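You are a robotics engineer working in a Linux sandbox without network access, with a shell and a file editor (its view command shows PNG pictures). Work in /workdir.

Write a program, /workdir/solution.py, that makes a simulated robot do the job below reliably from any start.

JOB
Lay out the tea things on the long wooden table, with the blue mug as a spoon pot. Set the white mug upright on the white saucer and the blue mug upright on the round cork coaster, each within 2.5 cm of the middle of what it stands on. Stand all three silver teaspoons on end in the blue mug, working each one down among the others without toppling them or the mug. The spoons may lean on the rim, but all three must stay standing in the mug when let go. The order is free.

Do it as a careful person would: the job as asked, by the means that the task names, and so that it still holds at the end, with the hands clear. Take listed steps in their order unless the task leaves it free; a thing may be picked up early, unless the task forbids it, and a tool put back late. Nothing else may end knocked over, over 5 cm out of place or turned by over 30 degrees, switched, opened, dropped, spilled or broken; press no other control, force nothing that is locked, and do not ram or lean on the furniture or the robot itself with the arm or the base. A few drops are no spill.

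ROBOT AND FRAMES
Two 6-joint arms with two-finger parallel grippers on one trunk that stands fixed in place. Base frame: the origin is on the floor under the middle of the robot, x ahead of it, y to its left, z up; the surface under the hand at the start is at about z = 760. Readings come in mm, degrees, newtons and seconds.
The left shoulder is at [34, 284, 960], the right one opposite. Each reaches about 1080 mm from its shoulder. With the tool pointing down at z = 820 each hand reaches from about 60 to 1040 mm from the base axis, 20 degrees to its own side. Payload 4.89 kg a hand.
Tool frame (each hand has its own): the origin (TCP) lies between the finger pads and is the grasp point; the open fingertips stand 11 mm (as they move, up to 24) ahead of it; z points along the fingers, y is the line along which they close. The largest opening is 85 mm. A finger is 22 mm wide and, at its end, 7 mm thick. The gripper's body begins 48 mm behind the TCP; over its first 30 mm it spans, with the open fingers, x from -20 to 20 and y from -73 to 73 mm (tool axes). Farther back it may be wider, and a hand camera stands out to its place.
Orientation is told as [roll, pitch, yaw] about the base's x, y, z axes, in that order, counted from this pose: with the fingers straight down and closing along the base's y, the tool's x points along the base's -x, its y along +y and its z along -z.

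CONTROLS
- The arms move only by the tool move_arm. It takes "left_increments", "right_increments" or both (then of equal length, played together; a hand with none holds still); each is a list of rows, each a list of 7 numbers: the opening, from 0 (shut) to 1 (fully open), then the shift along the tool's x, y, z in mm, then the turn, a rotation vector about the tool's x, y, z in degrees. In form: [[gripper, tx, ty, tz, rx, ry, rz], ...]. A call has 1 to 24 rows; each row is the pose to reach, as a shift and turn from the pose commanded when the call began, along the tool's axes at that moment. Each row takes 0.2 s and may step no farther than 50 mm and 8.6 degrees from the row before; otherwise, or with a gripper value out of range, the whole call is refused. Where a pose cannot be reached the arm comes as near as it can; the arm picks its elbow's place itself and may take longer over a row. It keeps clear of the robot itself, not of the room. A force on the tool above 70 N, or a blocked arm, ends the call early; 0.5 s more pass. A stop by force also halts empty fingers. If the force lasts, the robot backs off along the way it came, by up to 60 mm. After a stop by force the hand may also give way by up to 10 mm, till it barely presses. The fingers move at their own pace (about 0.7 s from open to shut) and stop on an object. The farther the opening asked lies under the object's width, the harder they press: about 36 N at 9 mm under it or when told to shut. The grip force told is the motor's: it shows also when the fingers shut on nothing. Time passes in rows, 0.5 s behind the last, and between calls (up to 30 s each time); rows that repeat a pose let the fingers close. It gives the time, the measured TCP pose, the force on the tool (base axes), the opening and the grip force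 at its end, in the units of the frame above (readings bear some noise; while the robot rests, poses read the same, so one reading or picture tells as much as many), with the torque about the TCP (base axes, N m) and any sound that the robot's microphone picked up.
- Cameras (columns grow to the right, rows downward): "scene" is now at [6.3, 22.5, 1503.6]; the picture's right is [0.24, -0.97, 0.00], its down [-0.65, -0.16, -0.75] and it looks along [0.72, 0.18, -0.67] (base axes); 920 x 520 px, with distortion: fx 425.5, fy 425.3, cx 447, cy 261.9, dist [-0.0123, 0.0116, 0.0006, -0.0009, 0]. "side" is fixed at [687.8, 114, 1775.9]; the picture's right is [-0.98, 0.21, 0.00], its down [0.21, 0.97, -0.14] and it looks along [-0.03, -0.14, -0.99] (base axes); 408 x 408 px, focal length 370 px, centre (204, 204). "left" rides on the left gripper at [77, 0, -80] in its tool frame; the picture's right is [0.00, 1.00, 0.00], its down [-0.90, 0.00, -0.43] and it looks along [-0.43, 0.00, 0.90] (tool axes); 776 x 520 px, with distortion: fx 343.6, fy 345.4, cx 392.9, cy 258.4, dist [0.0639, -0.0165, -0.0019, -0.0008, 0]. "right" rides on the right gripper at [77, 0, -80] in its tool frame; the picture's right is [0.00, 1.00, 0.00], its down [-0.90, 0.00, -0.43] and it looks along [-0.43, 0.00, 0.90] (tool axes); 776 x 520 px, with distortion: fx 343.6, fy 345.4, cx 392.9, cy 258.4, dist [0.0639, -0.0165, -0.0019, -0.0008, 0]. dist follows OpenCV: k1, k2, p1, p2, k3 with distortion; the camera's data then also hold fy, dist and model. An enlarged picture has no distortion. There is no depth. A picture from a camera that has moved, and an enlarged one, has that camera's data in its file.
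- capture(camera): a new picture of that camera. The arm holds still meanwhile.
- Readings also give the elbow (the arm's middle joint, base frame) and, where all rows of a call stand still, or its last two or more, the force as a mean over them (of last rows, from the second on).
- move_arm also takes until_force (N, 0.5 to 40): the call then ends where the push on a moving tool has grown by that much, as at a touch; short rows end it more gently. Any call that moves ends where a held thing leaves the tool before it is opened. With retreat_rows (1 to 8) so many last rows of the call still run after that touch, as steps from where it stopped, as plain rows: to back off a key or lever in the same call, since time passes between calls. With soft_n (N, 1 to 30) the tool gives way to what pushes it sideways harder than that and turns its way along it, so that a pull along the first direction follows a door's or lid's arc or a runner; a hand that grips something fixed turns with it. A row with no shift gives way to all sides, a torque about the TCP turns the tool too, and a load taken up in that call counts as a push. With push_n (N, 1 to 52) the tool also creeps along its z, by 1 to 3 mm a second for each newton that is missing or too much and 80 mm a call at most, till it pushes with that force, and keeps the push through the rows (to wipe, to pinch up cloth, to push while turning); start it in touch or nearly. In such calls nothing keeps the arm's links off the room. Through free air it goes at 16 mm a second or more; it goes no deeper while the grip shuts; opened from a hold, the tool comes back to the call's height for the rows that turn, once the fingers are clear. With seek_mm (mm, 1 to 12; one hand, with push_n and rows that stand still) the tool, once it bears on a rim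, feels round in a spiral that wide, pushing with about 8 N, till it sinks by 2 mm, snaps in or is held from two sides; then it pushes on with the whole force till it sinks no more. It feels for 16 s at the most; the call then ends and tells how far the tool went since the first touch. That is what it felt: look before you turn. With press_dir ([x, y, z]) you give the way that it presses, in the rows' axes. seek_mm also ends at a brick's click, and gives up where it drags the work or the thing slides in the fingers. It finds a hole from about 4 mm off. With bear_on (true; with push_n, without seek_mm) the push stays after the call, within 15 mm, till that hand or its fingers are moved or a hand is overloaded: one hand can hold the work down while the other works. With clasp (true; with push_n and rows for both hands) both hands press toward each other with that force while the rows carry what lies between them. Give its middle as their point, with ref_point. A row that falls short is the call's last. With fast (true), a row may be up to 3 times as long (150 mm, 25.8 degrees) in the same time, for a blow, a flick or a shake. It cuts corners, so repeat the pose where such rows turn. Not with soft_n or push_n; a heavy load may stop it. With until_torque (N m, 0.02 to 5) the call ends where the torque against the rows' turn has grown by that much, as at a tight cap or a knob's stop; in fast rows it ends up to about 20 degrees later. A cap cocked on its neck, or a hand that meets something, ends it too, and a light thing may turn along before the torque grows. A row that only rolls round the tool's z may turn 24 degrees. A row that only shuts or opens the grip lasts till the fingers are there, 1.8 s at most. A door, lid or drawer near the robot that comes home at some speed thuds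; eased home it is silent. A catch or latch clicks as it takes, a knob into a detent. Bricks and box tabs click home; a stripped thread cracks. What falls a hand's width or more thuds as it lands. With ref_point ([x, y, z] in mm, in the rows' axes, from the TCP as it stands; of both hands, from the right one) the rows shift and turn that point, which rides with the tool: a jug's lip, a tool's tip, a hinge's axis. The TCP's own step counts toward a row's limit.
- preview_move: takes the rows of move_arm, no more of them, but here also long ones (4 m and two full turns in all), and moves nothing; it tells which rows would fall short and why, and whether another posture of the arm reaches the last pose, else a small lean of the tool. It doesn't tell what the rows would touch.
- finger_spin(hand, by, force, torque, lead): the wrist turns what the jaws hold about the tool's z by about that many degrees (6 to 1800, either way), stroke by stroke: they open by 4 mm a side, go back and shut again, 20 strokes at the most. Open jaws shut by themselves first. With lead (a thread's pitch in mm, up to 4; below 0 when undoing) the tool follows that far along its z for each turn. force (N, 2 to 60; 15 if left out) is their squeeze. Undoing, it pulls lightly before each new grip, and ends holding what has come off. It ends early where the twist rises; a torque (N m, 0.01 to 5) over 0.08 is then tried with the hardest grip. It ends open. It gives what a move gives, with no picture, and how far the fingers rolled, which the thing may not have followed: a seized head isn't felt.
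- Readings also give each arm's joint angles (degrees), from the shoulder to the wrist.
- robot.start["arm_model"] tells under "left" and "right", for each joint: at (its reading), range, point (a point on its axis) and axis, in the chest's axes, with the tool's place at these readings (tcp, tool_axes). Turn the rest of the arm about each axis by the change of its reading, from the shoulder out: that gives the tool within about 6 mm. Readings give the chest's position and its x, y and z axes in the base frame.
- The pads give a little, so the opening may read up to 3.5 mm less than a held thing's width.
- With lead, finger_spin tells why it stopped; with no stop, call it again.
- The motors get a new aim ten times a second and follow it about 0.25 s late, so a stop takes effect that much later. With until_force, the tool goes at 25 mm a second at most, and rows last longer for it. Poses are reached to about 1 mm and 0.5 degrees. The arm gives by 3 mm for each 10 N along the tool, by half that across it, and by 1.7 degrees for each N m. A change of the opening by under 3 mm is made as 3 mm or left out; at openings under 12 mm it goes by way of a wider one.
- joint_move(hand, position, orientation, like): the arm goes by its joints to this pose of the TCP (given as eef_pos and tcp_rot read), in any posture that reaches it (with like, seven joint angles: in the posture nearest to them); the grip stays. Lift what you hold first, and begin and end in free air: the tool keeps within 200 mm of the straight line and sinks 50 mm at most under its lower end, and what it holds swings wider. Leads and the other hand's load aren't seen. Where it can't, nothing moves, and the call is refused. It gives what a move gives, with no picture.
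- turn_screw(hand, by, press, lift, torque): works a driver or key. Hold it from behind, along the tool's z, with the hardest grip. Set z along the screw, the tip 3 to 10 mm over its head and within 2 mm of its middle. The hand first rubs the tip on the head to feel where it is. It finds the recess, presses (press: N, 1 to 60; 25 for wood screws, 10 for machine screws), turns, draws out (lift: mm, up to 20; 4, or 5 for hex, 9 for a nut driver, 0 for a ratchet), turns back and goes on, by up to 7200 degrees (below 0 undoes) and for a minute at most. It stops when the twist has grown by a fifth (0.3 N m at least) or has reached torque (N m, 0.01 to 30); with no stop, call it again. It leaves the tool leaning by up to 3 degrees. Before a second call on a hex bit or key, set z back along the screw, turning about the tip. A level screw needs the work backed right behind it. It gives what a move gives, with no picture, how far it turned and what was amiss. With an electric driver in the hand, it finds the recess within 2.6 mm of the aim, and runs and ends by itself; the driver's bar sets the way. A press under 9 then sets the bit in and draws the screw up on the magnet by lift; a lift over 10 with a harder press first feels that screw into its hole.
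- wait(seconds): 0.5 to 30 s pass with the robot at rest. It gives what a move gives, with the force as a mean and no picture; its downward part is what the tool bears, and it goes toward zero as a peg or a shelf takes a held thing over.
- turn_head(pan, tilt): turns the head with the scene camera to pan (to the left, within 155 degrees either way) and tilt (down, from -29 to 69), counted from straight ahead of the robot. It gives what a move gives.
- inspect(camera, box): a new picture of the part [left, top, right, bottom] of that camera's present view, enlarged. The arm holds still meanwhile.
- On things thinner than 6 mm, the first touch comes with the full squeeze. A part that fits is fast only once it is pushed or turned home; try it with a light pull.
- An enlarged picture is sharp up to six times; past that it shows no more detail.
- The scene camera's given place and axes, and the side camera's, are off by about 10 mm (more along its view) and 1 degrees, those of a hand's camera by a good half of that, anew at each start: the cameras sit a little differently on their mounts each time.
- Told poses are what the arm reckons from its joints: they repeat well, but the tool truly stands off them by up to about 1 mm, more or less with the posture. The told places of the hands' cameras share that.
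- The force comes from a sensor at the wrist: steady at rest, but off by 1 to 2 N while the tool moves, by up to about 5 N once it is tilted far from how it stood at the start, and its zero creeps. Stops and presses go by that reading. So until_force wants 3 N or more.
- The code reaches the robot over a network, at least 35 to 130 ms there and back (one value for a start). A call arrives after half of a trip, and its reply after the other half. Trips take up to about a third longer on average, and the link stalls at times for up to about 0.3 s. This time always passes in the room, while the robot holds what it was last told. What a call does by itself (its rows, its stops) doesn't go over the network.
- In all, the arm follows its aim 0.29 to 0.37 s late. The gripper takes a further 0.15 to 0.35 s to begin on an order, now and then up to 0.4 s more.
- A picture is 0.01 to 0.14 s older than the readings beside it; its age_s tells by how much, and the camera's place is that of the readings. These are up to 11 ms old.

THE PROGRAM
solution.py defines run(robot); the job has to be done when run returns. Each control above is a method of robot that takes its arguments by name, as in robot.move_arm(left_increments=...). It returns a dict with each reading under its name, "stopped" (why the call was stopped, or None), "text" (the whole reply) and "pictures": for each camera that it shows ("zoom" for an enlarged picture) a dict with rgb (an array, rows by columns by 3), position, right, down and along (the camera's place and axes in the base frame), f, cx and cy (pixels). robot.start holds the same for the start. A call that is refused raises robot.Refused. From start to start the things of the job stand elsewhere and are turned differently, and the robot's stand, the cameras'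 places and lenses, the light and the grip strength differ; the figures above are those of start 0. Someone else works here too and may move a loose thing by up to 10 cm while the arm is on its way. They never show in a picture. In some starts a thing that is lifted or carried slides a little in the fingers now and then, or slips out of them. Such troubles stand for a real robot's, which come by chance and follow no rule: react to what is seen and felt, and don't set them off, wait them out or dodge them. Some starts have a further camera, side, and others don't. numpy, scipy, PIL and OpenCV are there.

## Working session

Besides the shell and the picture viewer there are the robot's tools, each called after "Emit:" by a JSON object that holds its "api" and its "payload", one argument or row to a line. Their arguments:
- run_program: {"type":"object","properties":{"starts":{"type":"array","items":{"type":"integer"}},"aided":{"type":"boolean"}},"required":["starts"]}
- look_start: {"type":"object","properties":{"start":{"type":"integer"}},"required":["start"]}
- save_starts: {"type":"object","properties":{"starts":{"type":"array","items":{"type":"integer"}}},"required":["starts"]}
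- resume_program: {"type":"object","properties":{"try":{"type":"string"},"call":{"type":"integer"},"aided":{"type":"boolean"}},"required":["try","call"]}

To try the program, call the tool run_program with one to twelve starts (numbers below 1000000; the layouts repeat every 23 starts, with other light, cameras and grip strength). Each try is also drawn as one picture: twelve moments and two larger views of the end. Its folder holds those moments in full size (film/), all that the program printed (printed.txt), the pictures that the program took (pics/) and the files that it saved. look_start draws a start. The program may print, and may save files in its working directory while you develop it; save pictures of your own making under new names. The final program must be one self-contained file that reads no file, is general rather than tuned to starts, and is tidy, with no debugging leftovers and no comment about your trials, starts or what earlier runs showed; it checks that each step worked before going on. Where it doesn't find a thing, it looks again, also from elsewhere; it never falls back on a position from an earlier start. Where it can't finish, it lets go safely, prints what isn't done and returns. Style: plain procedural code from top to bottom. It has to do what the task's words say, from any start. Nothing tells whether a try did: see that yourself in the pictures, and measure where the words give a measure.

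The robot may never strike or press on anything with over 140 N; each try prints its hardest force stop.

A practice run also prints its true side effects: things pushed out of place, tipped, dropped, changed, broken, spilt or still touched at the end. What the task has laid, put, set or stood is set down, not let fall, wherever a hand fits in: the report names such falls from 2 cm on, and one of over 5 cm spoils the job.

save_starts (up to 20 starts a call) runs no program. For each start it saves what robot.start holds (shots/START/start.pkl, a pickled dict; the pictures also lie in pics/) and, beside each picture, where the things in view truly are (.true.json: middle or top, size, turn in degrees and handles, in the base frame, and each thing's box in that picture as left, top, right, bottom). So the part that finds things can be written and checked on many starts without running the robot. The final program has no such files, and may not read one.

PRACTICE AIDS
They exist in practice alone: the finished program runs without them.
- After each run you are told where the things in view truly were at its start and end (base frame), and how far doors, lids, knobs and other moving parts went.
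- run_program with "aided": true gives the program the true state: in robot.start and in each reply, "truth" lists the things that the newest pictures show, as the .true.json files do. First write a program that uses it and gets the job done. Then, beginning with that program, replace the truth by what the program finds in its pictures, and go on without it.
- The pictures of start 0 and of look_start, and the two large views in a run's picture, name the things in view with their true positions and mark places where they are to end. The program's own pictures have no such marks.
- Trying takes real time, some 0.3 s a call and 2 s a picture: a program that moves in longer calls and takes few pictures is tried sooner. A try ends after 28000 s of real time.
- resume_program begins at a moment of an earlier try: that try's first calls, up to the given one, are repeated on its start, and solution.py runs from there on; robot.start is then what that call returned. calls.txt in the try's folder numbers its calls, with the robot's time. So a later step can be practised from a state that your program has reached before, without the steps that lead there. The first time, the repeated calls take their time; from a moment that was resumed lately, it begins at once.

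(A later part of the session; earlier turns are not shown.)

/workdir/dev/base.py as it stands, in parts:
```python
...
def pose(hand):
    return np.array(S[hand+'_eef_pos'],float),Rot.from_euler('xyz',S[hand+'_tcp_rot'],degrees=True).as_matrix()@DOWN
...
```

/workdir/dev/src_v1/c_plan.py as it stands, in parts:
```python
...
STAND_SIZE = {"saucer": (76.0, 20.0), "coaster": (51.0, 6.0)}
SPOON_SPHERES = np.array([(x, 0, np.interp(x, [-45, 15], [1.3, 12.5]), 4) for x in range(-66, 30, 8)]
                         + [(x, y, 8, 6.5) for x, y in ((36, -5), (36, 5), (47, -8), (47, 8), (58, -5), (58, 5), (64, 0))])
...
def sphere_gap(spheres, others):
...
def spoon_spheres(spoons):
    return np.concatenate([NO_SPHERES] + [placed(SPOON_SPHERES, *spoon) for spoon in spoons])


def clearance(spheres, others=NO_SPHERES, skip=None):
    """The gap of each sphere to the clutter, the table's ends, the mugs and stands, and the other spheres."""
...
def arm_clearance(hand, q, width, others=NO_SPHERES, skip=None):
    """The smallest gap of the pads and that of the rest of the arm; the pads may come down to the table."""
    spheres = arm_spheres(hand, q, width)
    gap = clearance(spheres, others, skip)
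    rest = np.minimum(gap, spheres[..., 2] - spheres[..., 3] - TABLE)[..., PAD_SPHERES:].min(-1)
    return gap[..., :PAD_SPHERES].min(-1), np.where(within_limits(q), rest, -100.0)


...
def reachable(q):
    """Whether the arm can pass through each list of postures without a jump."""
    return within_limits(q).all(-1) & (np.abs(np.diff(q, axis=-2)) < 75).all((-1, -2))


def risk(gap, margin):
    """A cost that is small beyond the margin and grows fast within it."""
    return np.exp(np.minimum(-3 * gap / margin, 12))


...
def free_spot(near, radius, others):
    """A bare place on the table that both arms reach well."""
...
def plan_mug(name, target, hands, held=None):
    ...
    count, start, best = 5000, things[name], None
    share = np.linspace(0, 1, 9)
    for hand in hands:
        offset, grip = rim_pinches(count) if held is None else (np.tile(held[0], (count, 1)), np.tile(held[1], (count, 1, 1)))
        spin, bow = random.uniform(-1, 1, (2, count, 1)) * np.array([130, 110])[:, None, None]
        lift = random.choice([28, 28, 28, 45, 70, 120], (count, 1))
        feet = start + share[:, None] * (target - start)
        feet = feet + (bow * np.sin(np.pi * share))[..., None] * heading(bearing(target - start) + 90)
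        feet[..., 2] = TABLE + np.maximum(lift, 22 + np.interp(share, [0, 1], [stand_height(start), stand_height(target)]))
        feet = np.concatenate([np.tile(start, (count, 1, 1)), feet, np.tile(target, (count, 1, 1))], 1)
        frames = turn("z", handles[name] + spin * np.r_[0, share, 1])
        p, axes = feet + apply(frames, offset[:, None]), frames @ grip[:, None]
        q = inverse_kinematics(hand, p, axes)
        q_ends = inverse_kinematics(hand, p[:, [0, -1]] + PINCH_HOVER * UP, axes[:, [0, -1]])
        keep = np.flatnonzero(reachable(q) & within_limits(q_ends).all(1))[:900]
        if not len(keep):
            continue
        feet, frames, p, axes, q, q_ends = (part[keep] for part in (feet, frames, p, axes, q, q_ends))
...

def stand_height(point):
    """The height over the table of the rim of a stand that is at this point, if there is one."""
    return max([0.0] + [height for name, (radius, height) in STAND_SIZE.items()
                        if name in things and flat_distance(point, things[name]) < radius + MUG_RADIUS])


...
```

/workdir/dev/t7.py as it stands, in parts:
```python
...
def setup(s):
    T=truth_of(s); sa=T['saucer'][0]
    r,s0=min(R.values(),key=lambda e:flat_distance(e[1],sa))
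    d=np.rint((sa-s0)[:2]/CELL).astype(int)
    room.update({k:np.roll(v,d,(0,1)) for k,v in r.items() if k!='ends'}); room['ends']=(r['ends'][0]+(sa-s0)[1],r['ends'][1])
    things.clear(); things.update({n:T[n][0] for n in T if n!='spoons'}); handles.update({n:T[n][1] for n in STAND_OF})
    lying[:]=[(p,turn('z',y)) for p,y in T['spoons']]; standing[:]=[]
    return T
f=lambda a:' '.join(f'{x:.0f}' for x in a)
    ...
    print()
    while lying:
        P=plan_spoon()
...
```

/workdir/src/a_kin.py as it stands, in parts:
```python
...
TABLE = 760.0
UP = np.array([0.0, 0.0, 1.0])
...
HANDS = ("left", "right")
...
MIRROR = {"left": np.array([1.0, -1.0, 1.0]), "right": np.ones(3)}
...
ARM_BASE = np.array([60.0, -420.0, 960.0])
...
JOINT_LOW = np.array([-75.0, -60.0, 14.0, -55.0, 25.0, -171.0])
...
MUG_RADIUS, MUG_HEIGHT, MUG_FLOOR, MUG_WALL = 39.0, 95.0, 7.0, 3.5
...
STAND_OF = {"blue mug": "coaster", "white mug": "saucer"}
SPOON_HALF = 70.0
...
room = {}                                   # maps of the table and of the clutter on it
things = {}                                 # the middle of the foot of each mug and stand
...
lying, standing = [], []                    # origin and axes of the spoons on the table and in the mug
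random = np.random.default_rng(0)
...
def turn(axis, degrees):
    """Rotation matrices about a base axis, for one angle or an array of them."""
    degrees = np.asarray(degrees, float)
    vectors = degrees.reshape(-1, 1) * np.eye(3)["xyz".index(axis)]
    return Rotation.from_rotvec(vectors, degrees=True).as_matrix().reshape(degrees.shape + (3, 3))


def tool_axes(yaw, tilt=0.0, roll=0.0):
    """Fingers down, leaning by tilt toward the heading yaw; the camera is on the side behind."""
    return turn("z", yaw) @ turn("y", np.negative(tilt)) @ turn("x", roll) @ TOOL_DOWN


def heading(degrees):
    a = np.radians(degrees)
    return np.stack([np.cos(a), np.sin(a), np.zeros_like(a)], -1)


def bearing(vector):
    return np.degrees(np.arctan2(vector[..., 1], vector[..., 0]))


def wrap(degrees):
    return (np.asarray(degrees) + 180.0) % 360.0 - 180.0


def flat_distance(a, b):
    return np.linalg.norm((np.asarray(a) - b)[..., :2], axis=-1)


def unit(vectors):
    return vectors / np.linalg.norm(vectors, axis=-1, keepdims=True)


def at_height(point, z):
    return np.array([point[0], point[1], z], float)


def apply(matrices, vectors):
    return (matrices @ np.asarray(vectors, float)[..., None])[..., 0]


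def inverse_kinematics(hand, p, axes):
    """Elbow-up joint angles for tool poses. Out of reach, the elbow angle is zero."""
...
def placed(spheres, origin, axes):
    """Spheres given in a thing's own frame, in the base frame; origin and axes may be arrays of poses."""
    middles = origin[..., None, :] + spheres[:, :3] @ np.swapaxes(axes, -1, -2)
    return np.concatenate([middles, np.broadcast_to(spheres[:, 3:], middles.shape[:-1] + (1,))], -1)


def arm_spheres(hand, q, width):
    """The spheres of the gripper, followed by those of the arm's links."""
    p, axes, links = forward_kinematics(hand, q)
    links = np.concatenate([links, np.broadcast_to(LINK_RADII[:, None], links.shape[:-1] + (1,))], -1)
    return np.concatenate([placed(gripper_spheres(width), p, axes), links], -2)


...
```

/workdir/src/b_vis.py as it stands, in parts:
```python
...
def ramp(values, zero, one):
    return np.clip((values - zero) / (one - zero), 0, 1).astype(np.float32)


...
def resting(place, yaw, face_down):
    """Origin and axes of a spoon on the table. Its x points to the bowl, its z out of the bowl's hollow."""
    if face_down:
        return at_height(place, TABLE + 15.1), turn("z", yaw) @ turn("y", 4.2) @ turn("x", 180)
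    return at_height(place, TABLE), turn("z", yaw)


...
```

```bash
cd /workdir && python - <<'E'
def sub(path, old, new, count=1):
    s=open(path).read(); assert s.count(old)>=1, (path, old); open(path,'w').write(s.replace(old,new,count))
C='src/c_plan.py'
sub(C,'''        feet[..., 2] = TABLE + np.maximum(lift, 22 + np.interp(share, [0, 1], [stand_height(start), stand_height(target)]))
''','''        feet[..., 2] = TABLE + np.maximum(lift, 22 + stand_height(feet))
''')
s=open(C).read()
s=s[:s.index('def stand_height')]+'''def stand_height(points):
    """The height over the table of the rim of a stand that a mug at these points comes near."""
    return np.max([height * ramp(flat_distance(points, things[name]) - radius - MUG_RADIUS, 90, 30)
                   for name, (radius, height) in STAND_SIZE.items()], axis=0)


SPOON_OPEN, SPOON_HOVER, SPOON_RISE, RELEASE_OPEN = 24.0, 85.0, 115.0, 16.0
SPOON_TIP, SPOON_REST = np.array([70.0, 0.0, 9.0]), np.array([-22.0, 0.0, 5.5])


def face_down(spoon):
    return spoon[1][2, 2] < 0


def spoon_grips(spoon, from_end, yaw, tilt, roll):
    """Tool poses round a lying spoon's handle with the fingertips on the table, and how deep they hold it."""
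    origin, frame = spoon
    axes = tool_axes(bearing(frame[:, 0]) + yaw, tilt, roll)
    x = np.asarray(from_end, float) - SPOON_HALF
    point = origin + np.stack([x, 0 * x, np.interp(x, [-45, 15], [1.3, 12.7])], -1) @ frame.T
    slopes = np.abs(axes[..., 2, :])
    depth = (point[..., 2] - TABLE - slopes[..., :2] @ [11, SPOON_OPEN / 2 + 7]) / slopes[..., 2]
    return point - (24 - depth)[..., None] * axes[..., 2], axes, depth


def in_frame(pose, p, axes):
    """A pose, told in the frame of another."""
    return (p - pose[0]) @ pose[1], pose[1].T @ axes


def out_of_frame(pose, p, axes):
    return pose[0] + apply(pose[1], p), pose[1] @ axes


def pick_cost(hand, p, axes, others):
    """The cost of coming down to these tool poses at the table, and the postures on the way."""
    heights = np.array([SPOON_HOVER, 35.0, 0.0])[:, None] * UP
    q = inverse_kinematics(hand, p[..., None, :] + heights, np.repeat(axes[..., None, :, :], 3, -3))
    pads, rest = (gap.min(-1) for gap in arm_clearance(hand, q, SPOON_OPEN, others))
    cost = 4 * (risk(pads, 12) + risk(rest, 15) + risk(q[..., 2].min(-1) - JOINT_LOW[2], 15))
    return np.where((pads < 0) | (rest < 2), np.inf, cost), q


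def other_spoons(spoon):
    return spoon_spheres([other for other in lying + standing if other is not spoon])


def plan_shift(spoon):
    """How to take a spoon that lies awkwardly by its neck and lay it down at a handier place."""
    count, best, others = 1500, None, other_spoons(spoon)
    target = free_spot(spoon[0], 95, others)
    for hand in HANDS:
        shape = random.uniform([55, -40, -25], [84, 40, 25], (count, 3)) if not face_down(spoon) else \\
            random.uniform([15, -40, -25], [55, 40, 25], (count, 3))
        p, axes, depth = spoon_grips(spoon, shape[:, 0], random.choice([0, 180], count), shape[:, 1], shape[:, 2])
        spin = random.uniform(-90, 90, count)
        laid = target + apply(turn("z", spin), p - at_height(spoon[0], TABLE)), turn("z", spin) @ axes
        (taking, q), (laying, q_laid) = pick_cost(hand, p, axes, others), pick_cost(hand, *laid, others)
        cost = taking + laying + 6 * risk(depth, 10) + np.abs(shape[:, 1:]) @ [0.02, 0.08] + np.abs(spin) / 100
        i = cost.argmin()
        if np.isfinite(cost[i]) and (best is None or cost[i] < best["cost"]):
            best = dict(cost=cost[i], hand=hand, spoon=spoon, grip=in_frame(spoon, p[i], axes[i]), q=q[i], q_laid=q_laid[i],
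                        target=target, yaw=bearing(spoon[1][:, 0]) + spin[i], gaps=(*shape[i], depth[i], spin[i]))
    return best


def leaning_spoon(tip, rest, hollow):
    """Origin and axes of spoons by their tips, a point on their handles, and the way their hollows face."""
    along = unit(tip - rest)
    across = unit(np.cross(hollow, along))
    chord = SPOON_TIP - SPOON_REST
    axes = np.stack([along, across, np.cross(along, across)], -1) @ turn("y", np.degrees(np.arctan2(chord[2], chord[0])))
    return tip - axes @ SPOON_TIP, axes


def chosen_spoons(grip, choices):
    """The poses in the blue mug for rows of: the hand's heading, then seen along it the places of the
    spoon's tip and of its handle at the rim, and the tip's height over the floor."""
    ahead, aside = heading(choices[:, 0]), heading(choices[:, 0] + 90)
    base = things["blue mug"] + choices[:, 5:] * UP
    tip = base + MUG_FLOOR * UP + choices[:, 1:2] * ahead + choices[:, 2:3] * aside
    rest = base + MUG_HEIGHT * UP + choices[:, 3:4] * ahead + choices[:, 4:5] * aside
    return leaning_spoon(tip, rest, ahead * np.sign(grip[1][2, 2]))


def insertion_cost(hand, grip, choices):
    """The cost of each way to stand a spoon in the mug, and the postures from above it to the way out."""
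    mug, (origins, frames) = things["blue mug"], chosen_spoons(grip, choices)
    p, axes = out_of_frame((origins, frames), *grip)
    rises = np.array([SPOON_RISE, 60, 40, 25, 12, 0])[:, None] * UP
    path = np.concatenate([p[:, None] + rises, np.moveaxis(way_out(p, axes), 0, 1)], 1)
    q = inverse_kinematics(hand, path, np.repeat(axes[:, None], path.shape[1], 1))
    earlier = spoon_spheres(standing)
    pads, rest = (gap.min(1) for gap in arm_clearance(hand, q, RELEASE_OPEN, np.concatenate([earlier, spoon_spheres(lying)])))
    spoon = placed(SPOON_SPHERES, origins[:, None] + np.linspace(90, 0, 10)[:, None] * UP, frames[:, None])
    among = sphere_gap(spoon, earlier).min((1, 2))
    wall = MUG_RADIUS - MUG_WALL - (flat_distance(spoon[:, -1, -7:, :3], mug) + spoon[:, -1, -7:, 3]).max(1)
    tip, handle, short = choices[:, 1:3], choices[:, 3:5], choices[:, 5]
    lean = handle - tip
    cost = 6 * (risk(pads, 9) + risk(rest, 9) + risk(wall, 6)) + 4 * risk(among, 12)
    cost += 2 * risk(q[..., 2].min(1) - JOINT_LOW[2], 15) + short / 5
    # Let go, it is to sink away from the hand onto the rim. The bowls stand one before the other.
    cost += risk(lean[:, 0] - np.abs(lean[:, 1]) - 8, 12) + np.abs(np.linalg.norm(handle, axis=1) - 30) / 15
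    cost += np.abs(tip[:, 0] - (6, -6, -14)[min(len(standing), 2)]) / 8 + np.abs(tip[:, 1]) / 20
    if not standing:
        cost += np.abs(wrap(choices[:, 0] - bearing(mug - ARM_BASE * MIRROR[hand]))) / 60 + np.abs(handle[:, 1]) / 20
    cost += 100.0 * ((pads < 0) | (rest < 1) | ~reachable(q))
    insertion_cost.gaps = np.column_stack([pads, rest, among, wall])
    return cost, q


def way_out(p, axes):
    """The tool's places as it leaves a spoon in the mug: back and up, then straight up."""
    back = p - 30 * axes[..., 2] + 15 * UP
    return np.stack([back, back + 70 * UP])


def plan_insertion(hand, grip, guess=None):
    """Where a spoon in this grip goes down in the blue mug with the most room."""
    low, high = np.array([-400, -22, -16, -5, -28, 0]), np.array([400, 16, 16, 30, 28, 12])
    choices = random.uniform(low, high, (700, 6))
    choices[:, 0] = bearing(things["blue mug"] - ARM_BASE * MIRROR[hand]) + random.uniform(-130, 130, len(choices))
    if guess is not None:
        choices = guess + random.normal(0, [5, 3, 3, 3, 3, 2], (200, 6))
    for spread, keep in ((1.0, 25), (0.7, 12), (0.4, 6), (0.2, 3)):
        choices = np.clip(choices, low, high)
        best = choices[insertion_cost(hand, grip, choices)[0].argsort()[:keep]]
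        nudge = random.normal(0, spread * np.array([12, 5, 4, 6, 6, 4]), (200, 6))
        choices = np.concatenate([best, np.clip(best[random.integers(keep, size=200)] + nudge, low, high)])
    cost, q = insertion_cost(hand, grip, choices)
    i = cost.argmin()
    spoon = tuple(part[i] for part in chosen_spoons(grip, choices))
    return dict(cost=cost[i], q=q[i], spoon=spoon, choice=choices[i], gaps=np.r_[insertion_cost.gaps[i], choices[i]]) if cost[i] < 100 else None


def plan_spoon():
    """The spoon that is best taken next: by which hand, in which grip, and how it goes into the mug."""
    best = None
    for hand in HANDS:
        for yaw in (0, 180):
            picks = []
            for spoon in lying:
                p, axes, _ = spoon_grips(spoon, 32 if face_down(spoon) else 45, yaw, 0, 0)
                picks.append((*pick_cost(hand, p, axes, other_spoons(spoon)), spoon, in_frame(spoon, p, axes)))
            cost, q, spoon, grip = min(picks, key=lambda pick: pick[0])
            insertion = plan_insertion(hand, grip) if np.isfinite(cost) else None
            if insertion is not None and (best is None or cost + insertion["cost"] < best["cost"]):
                best = dict(cost=cost + insertion["cost"], hand=hand, spoon=spoon, grip=grip, q=q, insertion=insertion)
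    return best
'''
open(C,'w').write(s)
E
python - <<'E'
s=open('/workdir/dev/t7.py').read()
s=s[:s.index('    while lying:')]+'''    shifts=0
    while lying:
        P=plan_spoon()
        if P is None:
            print('\\n   NO SPOON',[(f(p[:2]),round(bearing(a[:,0]))) for p,a in lying],end=' '); S=plan_shift(lying[0]); shifts+=1
            if S is None or shifts>3: print('NO SHIFT'); break
            print('shift',S['hand'],round(S['cost'],1),f(S['gaps']),f(S['target'])); lying[0]=resting(S['target'],S['yaw'],face_down(lying[0])); continue
        I=P['insertion']; print(f"   {P['hand'][0]}{int(P['grip'][1][0,0]>0)} c{P['cost']:.1f} {f(I['gaps'])}",end=';')
        lying[:]=[o for o in lying if o is not P['spoon']]
        mug=things['blue mug']; o,a=I['spoon']; tip=at_height(o+a@SPOON_TIP,mug[2]+7); d=unit((o+a@SPOON_REST-tip)*[1,1,0]); tip=tip-3*d
        t=np.linspace(0,70,71)[:,None]; r=tip+t*d; r=r[flat_distance(r,mug)<33][-1]
        standing.append(leaning_spoon(tip,at_height(r,mug[2]+95),a[:,2]))
    print(' t',round(time.time()-t0))
'''
open('/workdir/dev/t7.py','w').write(s)
E
cd /workdir; python dev/t7.py 0 8 14 18
```

```text
0 coaster 907 -6 3
   white r c1.6 gaps 12 9 52 23 tilt 6 lift 45 h -117;   blue  r c3.3 gaps 11 9 41 20 tilt 10 lift 28 h 21;
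   l1 c5.0 5 8 994 18 -25 1 0 25 -0 12;   l1 c6.3 10 8 7 13 -22 -19 -0 18 -0 12;   l0 c13.2 8 5 -1 3 -53 -22 -14 9 -11 12; t 7
8 coaster 347 31 3
   white r c1.8 gaps 12 10 45 20 tilt 2 lift 42 h 70;   blue  r c2.1 gaps 12 10 66 20 tilt 2 lift 28 h -27;
   r0 c5.9 8 8 994 20 9 -2 -1 22 -0 12;   r1 c6.6 11 8 7 11 10 -21 -0 17 0 12;   r0 c11.6 8 3 0 7 -70 -22 4 -5 9 12; t 10
14 coaster 837 230 3
   white r c1.6 gaps 12 10 53 20 tilt 1 lift 42 h -131;   NONE blue mug

   r1 c5.8 5 8 994 16 11 1 -4 25 -1 12;
   NO SPOON [('980 233', 119), ('738 222', 91)] shift left 1.7 74 15 1 8 23 580 70 760
   r0 c6.4 11 8 7 13 7 -19 0 17 0 12;
   NO SPOON [('738 222', 91)] shift left 2.3 84 -22 -6 7 -4 600 90 760
   l1 c11.7 7 4 -0 7 -99 -22 -8 8 -13 12; t 12
18 coaster 695 191 3
   white r c1.6 gaps 12 10 52 20 tilt 5 lift 42 h -126;   blue  r c5.3 gaps 11 8 24 20 tilt 12 lift 28 h -133;
   r1 c5.3 7 8 994 20 26 -2 -0 23 -0 12;   l1 c6.6 11 8 7 11 26 -21 -0 17 0 12;
   NO SPOON [('685 337', 89)] shift left 1.2 81 3 -3 10 9 490 60 760
   l0 c14.5 6 6 -2 4 -48 -22 14 16 6 12; t 10
```

```bash
cd /workdir && python - <<'E'
def sub(path, old, new, count=1):
    s=open(path).read(); assert s.count(old)>=1, (path, old); open(path,'w').write(s.replace(old,new,count))
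C='src/c_plan.py'
sub(C,'cost = 6 * (risk(pads, 9) + risk(rest, 9) + risk(wall, 6)) + 4 * risk(among, 12)','cost = 6 * (risk(pads, 6) + risk(rest, 5) + risk(wall, 6)) + 2 * risk(among, 10)')
sub(C,'np.abs(tip[:, 0] - (6, -6, -14)[min(len(standing), 2)]) / 8','np.abs(tip[:, 0] - (7, -6, -17)[min(len(standing), 2)]) / 3')
sub(C,'32 if face_down(spoon) else 45','32 if face_down(spoon) else 44')
E
cat > dev/t14.py <<'E'
__name__='x'
exec(open('dev/t7.py').read())
for s in (14,18):
    T=setup(s); print(things,handles,[(p,bearing(a[:,0])) for p,a in lying])
    for n in STAND_OF: things[n]=at_height(things[STAND_OF[n]],766)
    for sp in lying:
        for h in HANDS:
            for yaw in (0,180):
                p,A,_=spoon_grips(sp,44,yaw,0,0); c,q=pick_cost(h,p,A,other_spoons(sp)); S=arm_spheres(h,q[2],24); g=clearance(S,other_spoons(sp))
                print(sp[0][:2],h,yaw,round(float(c),1),q[2],g.argmin(),g.min().round(1),S[g.argmin()])
E
python dev/t14.py
```

```text
{'white mug': array([666.2,  18. , 760. ]), 'saucer': array([ 750., -165.,  760.]), 'blue mug': array([ 926.3, -127.4,  760. ]), 'coaster': array([837., 230., 760.])} {'blue mug': 110.0, 'white mug': -120.0} [(array([980., 233., 760.]), np.float64(119.0)), (array([630., 110., 760.]), np.float64(-4.0)), (array([738., 222., 760.]), np.float64(91.0))]
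[980. 233.] left 0 inf [  4.6  85.5   0.   85.5  90.  123.6] 35 32.0 [915.3 187.6 843.5  18. ]
[980. 233.] left 180 inf [  4.6  85.5   0.   85.5  90.  -56.4] 34 32.0 [915.3 187.6 843.5  18. ]
[980. 233.] right 0 inf [ 27.2  86.3   0.   86.3  90.  -91.8] 31 19.4 [787.3 103.7 790.7  17. ]
[980. 233.] right 180 inf [27.2 86.3  0.  86.3 90.  88.2] 46 12.8 [772.5 190.3 861.9  24. ]
[630. 110.] left 0 0.2 [ 17.2  34.5 102.  136.5  90.   13.2] 35 93.5 [607.7 163.7 846.   18. ]
[630. 110.] left 180 0.2 [  17.2   34.5  102.   136.5   90.  -166.8] 34 93.5 [607.7 163.7 846.   18. ]
[630. 110.] right 0 0.2 [ 34.2  48.9  74.1 123.   90.   38.2] 35 93.5 [607.7 163.7 846.   18. ]
[630. 110.] right 180 0.2 [  34.2   48.9   74.1  123.    90.  -141.8] 34 93.5 [607.7 163.7 846.   18. ]
[738. 222.] left 0 inf [  7.5  43.6  84.4 128.1  90.   98.5] 34 0.1 [790.4 196.9 846.   18. ]
[738. 222.] left 180 inf [  7.5  43.6  84.4 128.1  90.  -81.5] 35 0.1 [790.4 196.9 846.   18. ]
[738. 222.] right 0 inf [ 33.8  77.7  15.8  93.6  90.  -57.2] 34 0.1 [790.4 196.9 846.   18. ]
[738. 222.] right 180 inf [ 33.8  77.7  15.8  93.6  90.  122.8] 35 0.1 [790.4 196.9 846.   18. ]
{'white mug': array([518.2,  16. , 760. ]), 'saucer': array([ 700., -165.,  760.]), 'blue mug': array([ 880.3, -185.4,  760. ]), 'coaster': array([695., 191., 760.])} {'blue mug': 110.0, 'white mug': -120.0} [(array([880., 329., 760.]), np.float64(-86.0)), (array([637.,  17., 760.]), np.float64(-56.0)), (array([685., 337., 760.]), np.float64(89.00000000000001))]
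[880. 329.] left 0 0.2 [ -4.8  56.7  58.6 115.3  90.  -90.8] 47 112.3 [ 71.7 282.5 960.   62. ]
[880. 329.] left 180 0.2 [ -4.8  56.7  58.6 115.3  90.   89.2] 47 112.3 [ 71.7 282.5 960.   62. ]
[880. 329.] right 0 inf [ 36.6  86.3   0.   86.3  90.  122.6] 38 -24.0 [692.8 231.9 845.8  26. ]
[880. 329.] right 180 inf [ 36.6  86.3   0.   86.3  90.  -57.4] 39 -24.0 [692.8 231.9 845.8  26. ]
[637.  17.] left 0 0.2 [ 22.8  39.9  91.6 131.5  90.  -33.2] 35 49.5 [665.6  67.6 846.   18. ]
[637.  17.] left 180 0.2 [ 22.8  39.9  91.6 131.5  90.  146.8] 46 47.5 [668.9 -30.3 875.   24. ]
[637.  17.] right 0 0.2 [ 28.5  44.8  82.  126.9  90.   84.5] 35 49.5 [665.6  67.6 846.   18. ]
[637.  17.] right 180 0.2 [ 28.5  44.8  82.  126.9  90.  -95.5] 46 47.5 [668.9 -30.3 875.   24. ]
[685. 337.] left 0 inf [ -2.3  35.4 100.4 135.7  90.   86.7] 46 -10.0 [683.1 228.  875.   24. ]
[685. 337.] left 180 inf [ -2.3  35.4 100.4 135.7  90.  -93.3] 43 -3.2 [683.7 263.  867.   23. ]
[685. 337.] right 0 inf [ 41.5  85.6   0.   85.6  90.  -47.5] 31 -21.0 [627.4 286.7 801.   17. ]
[685. 337.] right 180 inf [ 41.5  85.6   0.   85.6  90.  132.5] 30 -21.0 [627.4 286.7 801.   17. ]
```

```bash
cd /workdir && (python dev/t7.py 0 1 2 3 4 5 6 7 8 9 10 11 > dev/o1.txt 2>&1 & python dev/t7.py 12 13 14 15 16 17 18 19 20 21 22 > dev/o2.txt 2>&1; wait); cat dev/o1.txt dev/o2.txt | cut -c1-210
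```

```text
0 coaster 907 -6 3
   white r c1.6 gaps 12 9 52 23 tilt 6 lift 45 h -117;   blue  r c3.3 gaps 11 9 41 20 tilt 10 lift 28 h 21;
   l1 c4.0 5 7 994 12 -22 6 -4 30 -2 12;   l0 c4.9 6 6 3 10 -63 -6 -13 20 -6 10;   l1 c4.7 8 6 2 14 -76 -18 -1 17 -4 10; t 7
1 coaster 883 -52 3
   white r c1.6 gaps 12 10 53 20 tilt 0 lift 42 h -114;   blue  r c3.2 gaps 11 9 35 37 tilt 9 lift 45 h 70;
   l0 c4.2 4 9 994 14 -51 6 1 30 0 12;   r0 c5.0 6 5 2 11 -6 -6 12 20 5 9;   l0 c5.2 10 7 3 13 4 -19 -0 16 3 12; t 8
2 coaster 920 -8 3
   white r c1.9 gaps 12 10 49 16 tilt 1 lift 42 h -120;   blue  r c5.8 gaps 11 5 27 20 tilt 17 lift 28 h -146;
   l1 c4.4 4 5 994 12 -5 6 2 30 3 12;   l1 c4.9 6 8 4 8 -53 -6 -14 20 -9 12;   l1 c4.9 9 7 2 14 -59 -18 -1 17 -2 10; t 7
3 coaster 864 48 3
   white l c1.8 gaps 12 10 52 20 tilt 4 lift 42 h -112;   blue  r c3.7 gaps 11 9 30 20 tilt 10 lift 28 h 142;
   l1 c5.3 4 7 994 8 -60 6 10 29 9 11;   l0 c5.1 5 8 4 9 14 -6 12 21 11 12;   l1 c5.0 6 7 2 14 38 -17 5 19 5 11; t 7
4 coaster 872 105 3
   white r c1.5 gaps 12 10 53 20 tilt 0 lift 32 h -108;   blue  r c5.5 gaps 10 5 40 20 tilt 18 lift 28 h -141;
   l1 c6.1 4 8 994 15 -51 2 3 27 5 12;   l1 c5.8 5 6 1 9 -0 -6 14 22 8 12;   l0 c5.2 7 6 2 13 9 -17 4 16 7 12; t 6
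5 coaster 940 -4 3
   white r c1.8 gaps 12 10 53 20 tilt 0 lift 42 h -96;   blue  r c5.7 gaps 11 7 22 20 tilt 15 lift 28 h 98;
   l0 c4.1 5 6 994 13 -54 7 2 30 -1 12;   l1 c4.7 6 6 5 9 -4 -6 14 20 6 10;   l0 c5.5 8 6 2 13 9 -18 4 16 5 10; t 8
6 coaster 946 -20 3
   white r c2.1 gaps 12 9 52 29 tilt 5 lift 70 h -102;   blue  r c4.9 gaps 11 6 33 20 tilt 16 lift 28 h 131;
   l1 c4.5 5 6 994 12 -25 5 -5 29 -1 12;   l1 c5.1 6 6 3 8 8 -6 14 18 8 11;   l0 c4.9 7 6 2 13 18 -18 4 18 4 9; t 7
7 coaster 850 22 3
   white r c1.7 gaps 12 9 46 19 tilt 8 lift 42 h -124;   blue  r c2.5 gaps 12 10 43 20 tilt 3 lift 28 h 66;
   r0 c4.5 4 8 994 14 -5 5 -0 30 -1 12;   l1 c5.1 7 6 2 12 -68 -6 -10 19 -6 10;   l0 c6.0 8 8 1 12 -75 -19 -6 20 -2 11; t 8
8 coaster 347 31 3
   white l c1.7 gaps 12 10 51 23 tilt 1 lift 45 h 70;   blue  l c2.1 gaps 12 10 66 20 tilt 2 lift 28 h -11;
   r1 c4.8 4 8 994 10 20 6 7 30 4 12;   r0 c4.7 6 7 4 9 -51 -6 -14 21 -5 11;   r1 c5.4 7 6 1 10 -64 -17 -10 16 -5 9; t 12
9 coaster 906 53 3
   white r c1.7 gaps 12 9 49 20 tilt 8 lift 42 h -125;   blue  r c4.6 gaps 11 7 32 20 tilt 14 lift 28 h 11;
   l0 c4.2 5 9 994 12 -59 7 -3 30 -4 12;   l1 c4.7 6 7 3 10 2 -6 12 20 6 10;   l1 c5.2 7 6 1 11 21 -18 7 16 4 9; t 7
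10 coaster 872 -111 3
   white r c1.6 gaps 12 10 49 20 tilt 2 lift 42 h -116;   blue  r c2.6 gaps 12 10 43 20 tilt 2 lift 34 h 3;
   l0 c4.2 5 7 994 12 -60 6 -4 29 -2 12;   l1 c5.2 8 8 1 20 -59 -8 -1 20 -1 11;   l0 c6.2 7 10 1 13 -58 -19 -0 20 -0 12; t 8
11 coaster 897 -24 3
   white r c1.6 gaps 12 10 52 20 tilt 2 lift 28 h -71;   blue  r c2.9 gaps 12 9 45 20 tilt 7 lift 28 h 37;
   l1 c4.3 4 5 994 13 -35 7 -0 30 5 12;   l0 c4.9 6 6 3 11 18 -6 11 19 7 10;   l1 c5.1 9 8 2 14 27 -18 1 16 2 12; t 8
12 coaster 895 123 3
   white r c1.7 gaps 12 10 52 23 tilt 2 lift 45 h -107;   blue  l c7.5 gaps 3 3 47 20 tilt 22 lift 28 h 113;
   l1 c5.2 5 6 994 15 -21 2 -3 27 -2 11;   l0 c5.9 6 6 1 9 26 -6 12 17 11 12;   l1 c5.8 7 7 3 7 2 -17 -14 16 -8 11; t 7
13 coaster 914 -22 3
   white r c1.6 gaps 12 10 53 20 tilt 0 lift 42 h -114;   blue  r c3.6 gaps 11 9 33 20 tilt 10 lift 28 h 92;
   l1 c3.9 5 7 994 12 -30 6 3 30 2 12;   l0 c5.0 7 8 4 8 -70 -6 -15 19 -8 12;   l1 c6.7 8 9 3 13 -79 -19 -4 19 -3 11; t 9
14 coaster 837 230 3
   white r c1.9 gaps 12 10 48 20 tilt 2 lift 42 h -162;   NONE blue mug

   l1 c5.1 5 10 994 14 -101 6 0 29 0 12;
   NO SPOON [('980 233', 119), ('738 222', 91)] shift left 1.7 81 -16 1 9 -53 580 70 760
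   r1 c5.7 6 5 2 10 10 -7 11 18 11 12;
   NO SPOON [('738 222', 91)] shift left 2.6 82 -16 -10 6 -7 600 90 760
   r1 c7.0 5 5 2 5 15 -18 14 13 14 12; t 13
15 coaster 896 -12 3
   white r c1.7 gaps 12 10 52 23 tilt 2 lift 45 h -143;   blue  r c3.5 gaps 11 8 38 20 tilt 11 lift 28 h 2;
   l1 c3.6 5 6 994 13 -28 6 -0 30 0 12;   l1 c5.0 7 5 2 13 -66 -6 -9 18 -5 9;   l1 c5.1 8 6 2 14 -78 -18 1 17 -5 11; t 8
16 coaster 918 8 3
   white r c1.7 gaps 12 9 52 20 tilt 5 lift 42 h -132;   blue  r c4.3 gaps 11 7 37 36 tilt 14 lift 45 h 55;
   l1 c4.7 5 6 994 10 -6 6 -7 29 -4 12;   l1 c4.8 6 6 5 8 -69 -6 -14 18 -9 10;   l0 c4.8 7 7 2 13 -78 -18 -3 19 -3 10; t 9
17 coaster 919 1 3
   white r c1.7 gaps 12 10 52 23 tilt 4 lift 45 h -139;   blue  r c4.9 gaps 11 8 29 20 tilt 11 lift 28 h 157;
   l0 c5.2 4 7 994 12 -70 6 3 30 6 12;   l0 c5.5 7 7 1 19 -66 -9 1 20 2 10;   l1 c6.2 7 9 1 12 -65 -20 1 21 2 12; t 10
18 coaster 695 191 3
   white r c1.8 gaps 12 9 52 20 tilt 6 lift 42 h -144;   blue  r c5.0 gaps 11 9 33 13 tilt 9 lift 28 h -153;
   r1 c4.6 5 7 994 12 -12 7 3 29 3 12;   l1 c4.6 6 6 6 8 -103 -6 -15 18 -9 10;
   NO SPOON [('685 337', 89)] shift left 1.1 83 -5 4 10 -5 490 60 760
   l1 c5.8 6 6 1 8 -113 -17 -11 16 -10 12; t 11
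19 coaster 911 -62 3
   white r c1.6 gaps 12 10 52 18 tilt 3 lift 42 h -109;   blue  r c3.0 gaps 12 9 37 20 tilt 7 lift 28 h 101;
   l1 c5.1 5 8 994 8 -41 5 10 29 9 12;   l1 c5.2 6 6 4 7 -43 -6 -15 18 -10 11;   l0 c4.5 8 6 3 14 -74 -17 -2 16 -6 11; t 8
20 coaster 928 51 3
   white r c1.8 gaps 12 10 43 20 tilt 4 lift 37 h -137;   blue  r c6.2 gaps 10 4 38 20 tilt 19 lift 28 h 39;
   l1 c4.2 4 6 994 14 -10 6 0 29 -1 12;   l0 c4.9 6 5 3 9 -60 -6 -13 18 -7 9;   l1 c4.9 7 7 2 14 -67 -18 -3 19 -3 10; t 8
21 coaster 896 25 3
   white r c2.0 gaps 12 10 52 23 tilt 5 lift 45 h -169;   blue  r c3.5 gaps 12 9 49 20 tilt 8 lift 28 h 6;
   l1 c4.1 5 5 994 13 3 7 -0 30 -2 12;   l1 c5.0 7 8 2 21 2 -8 0 21 1 11;   l0 c5.8 10 7 2 7 27 -17 14 13 7 12; t 8
22 coaster 950 38 3
   white r c1.9 gaps 12 10 52 20 tilt 3 lift 42 h -71;   blue  r c10.6 gaps 10 2 18 20 tilt 23 lift 28 h 177;
   l1 c3.8 5 5 994 13 -28 7 1 30 -1 12;   l1 c4.8 6 5 4 10 20 -6 13 19 6 9;   l1 c5.6 8 5 1 14 32 -17 2 16 4 8; t 8
```

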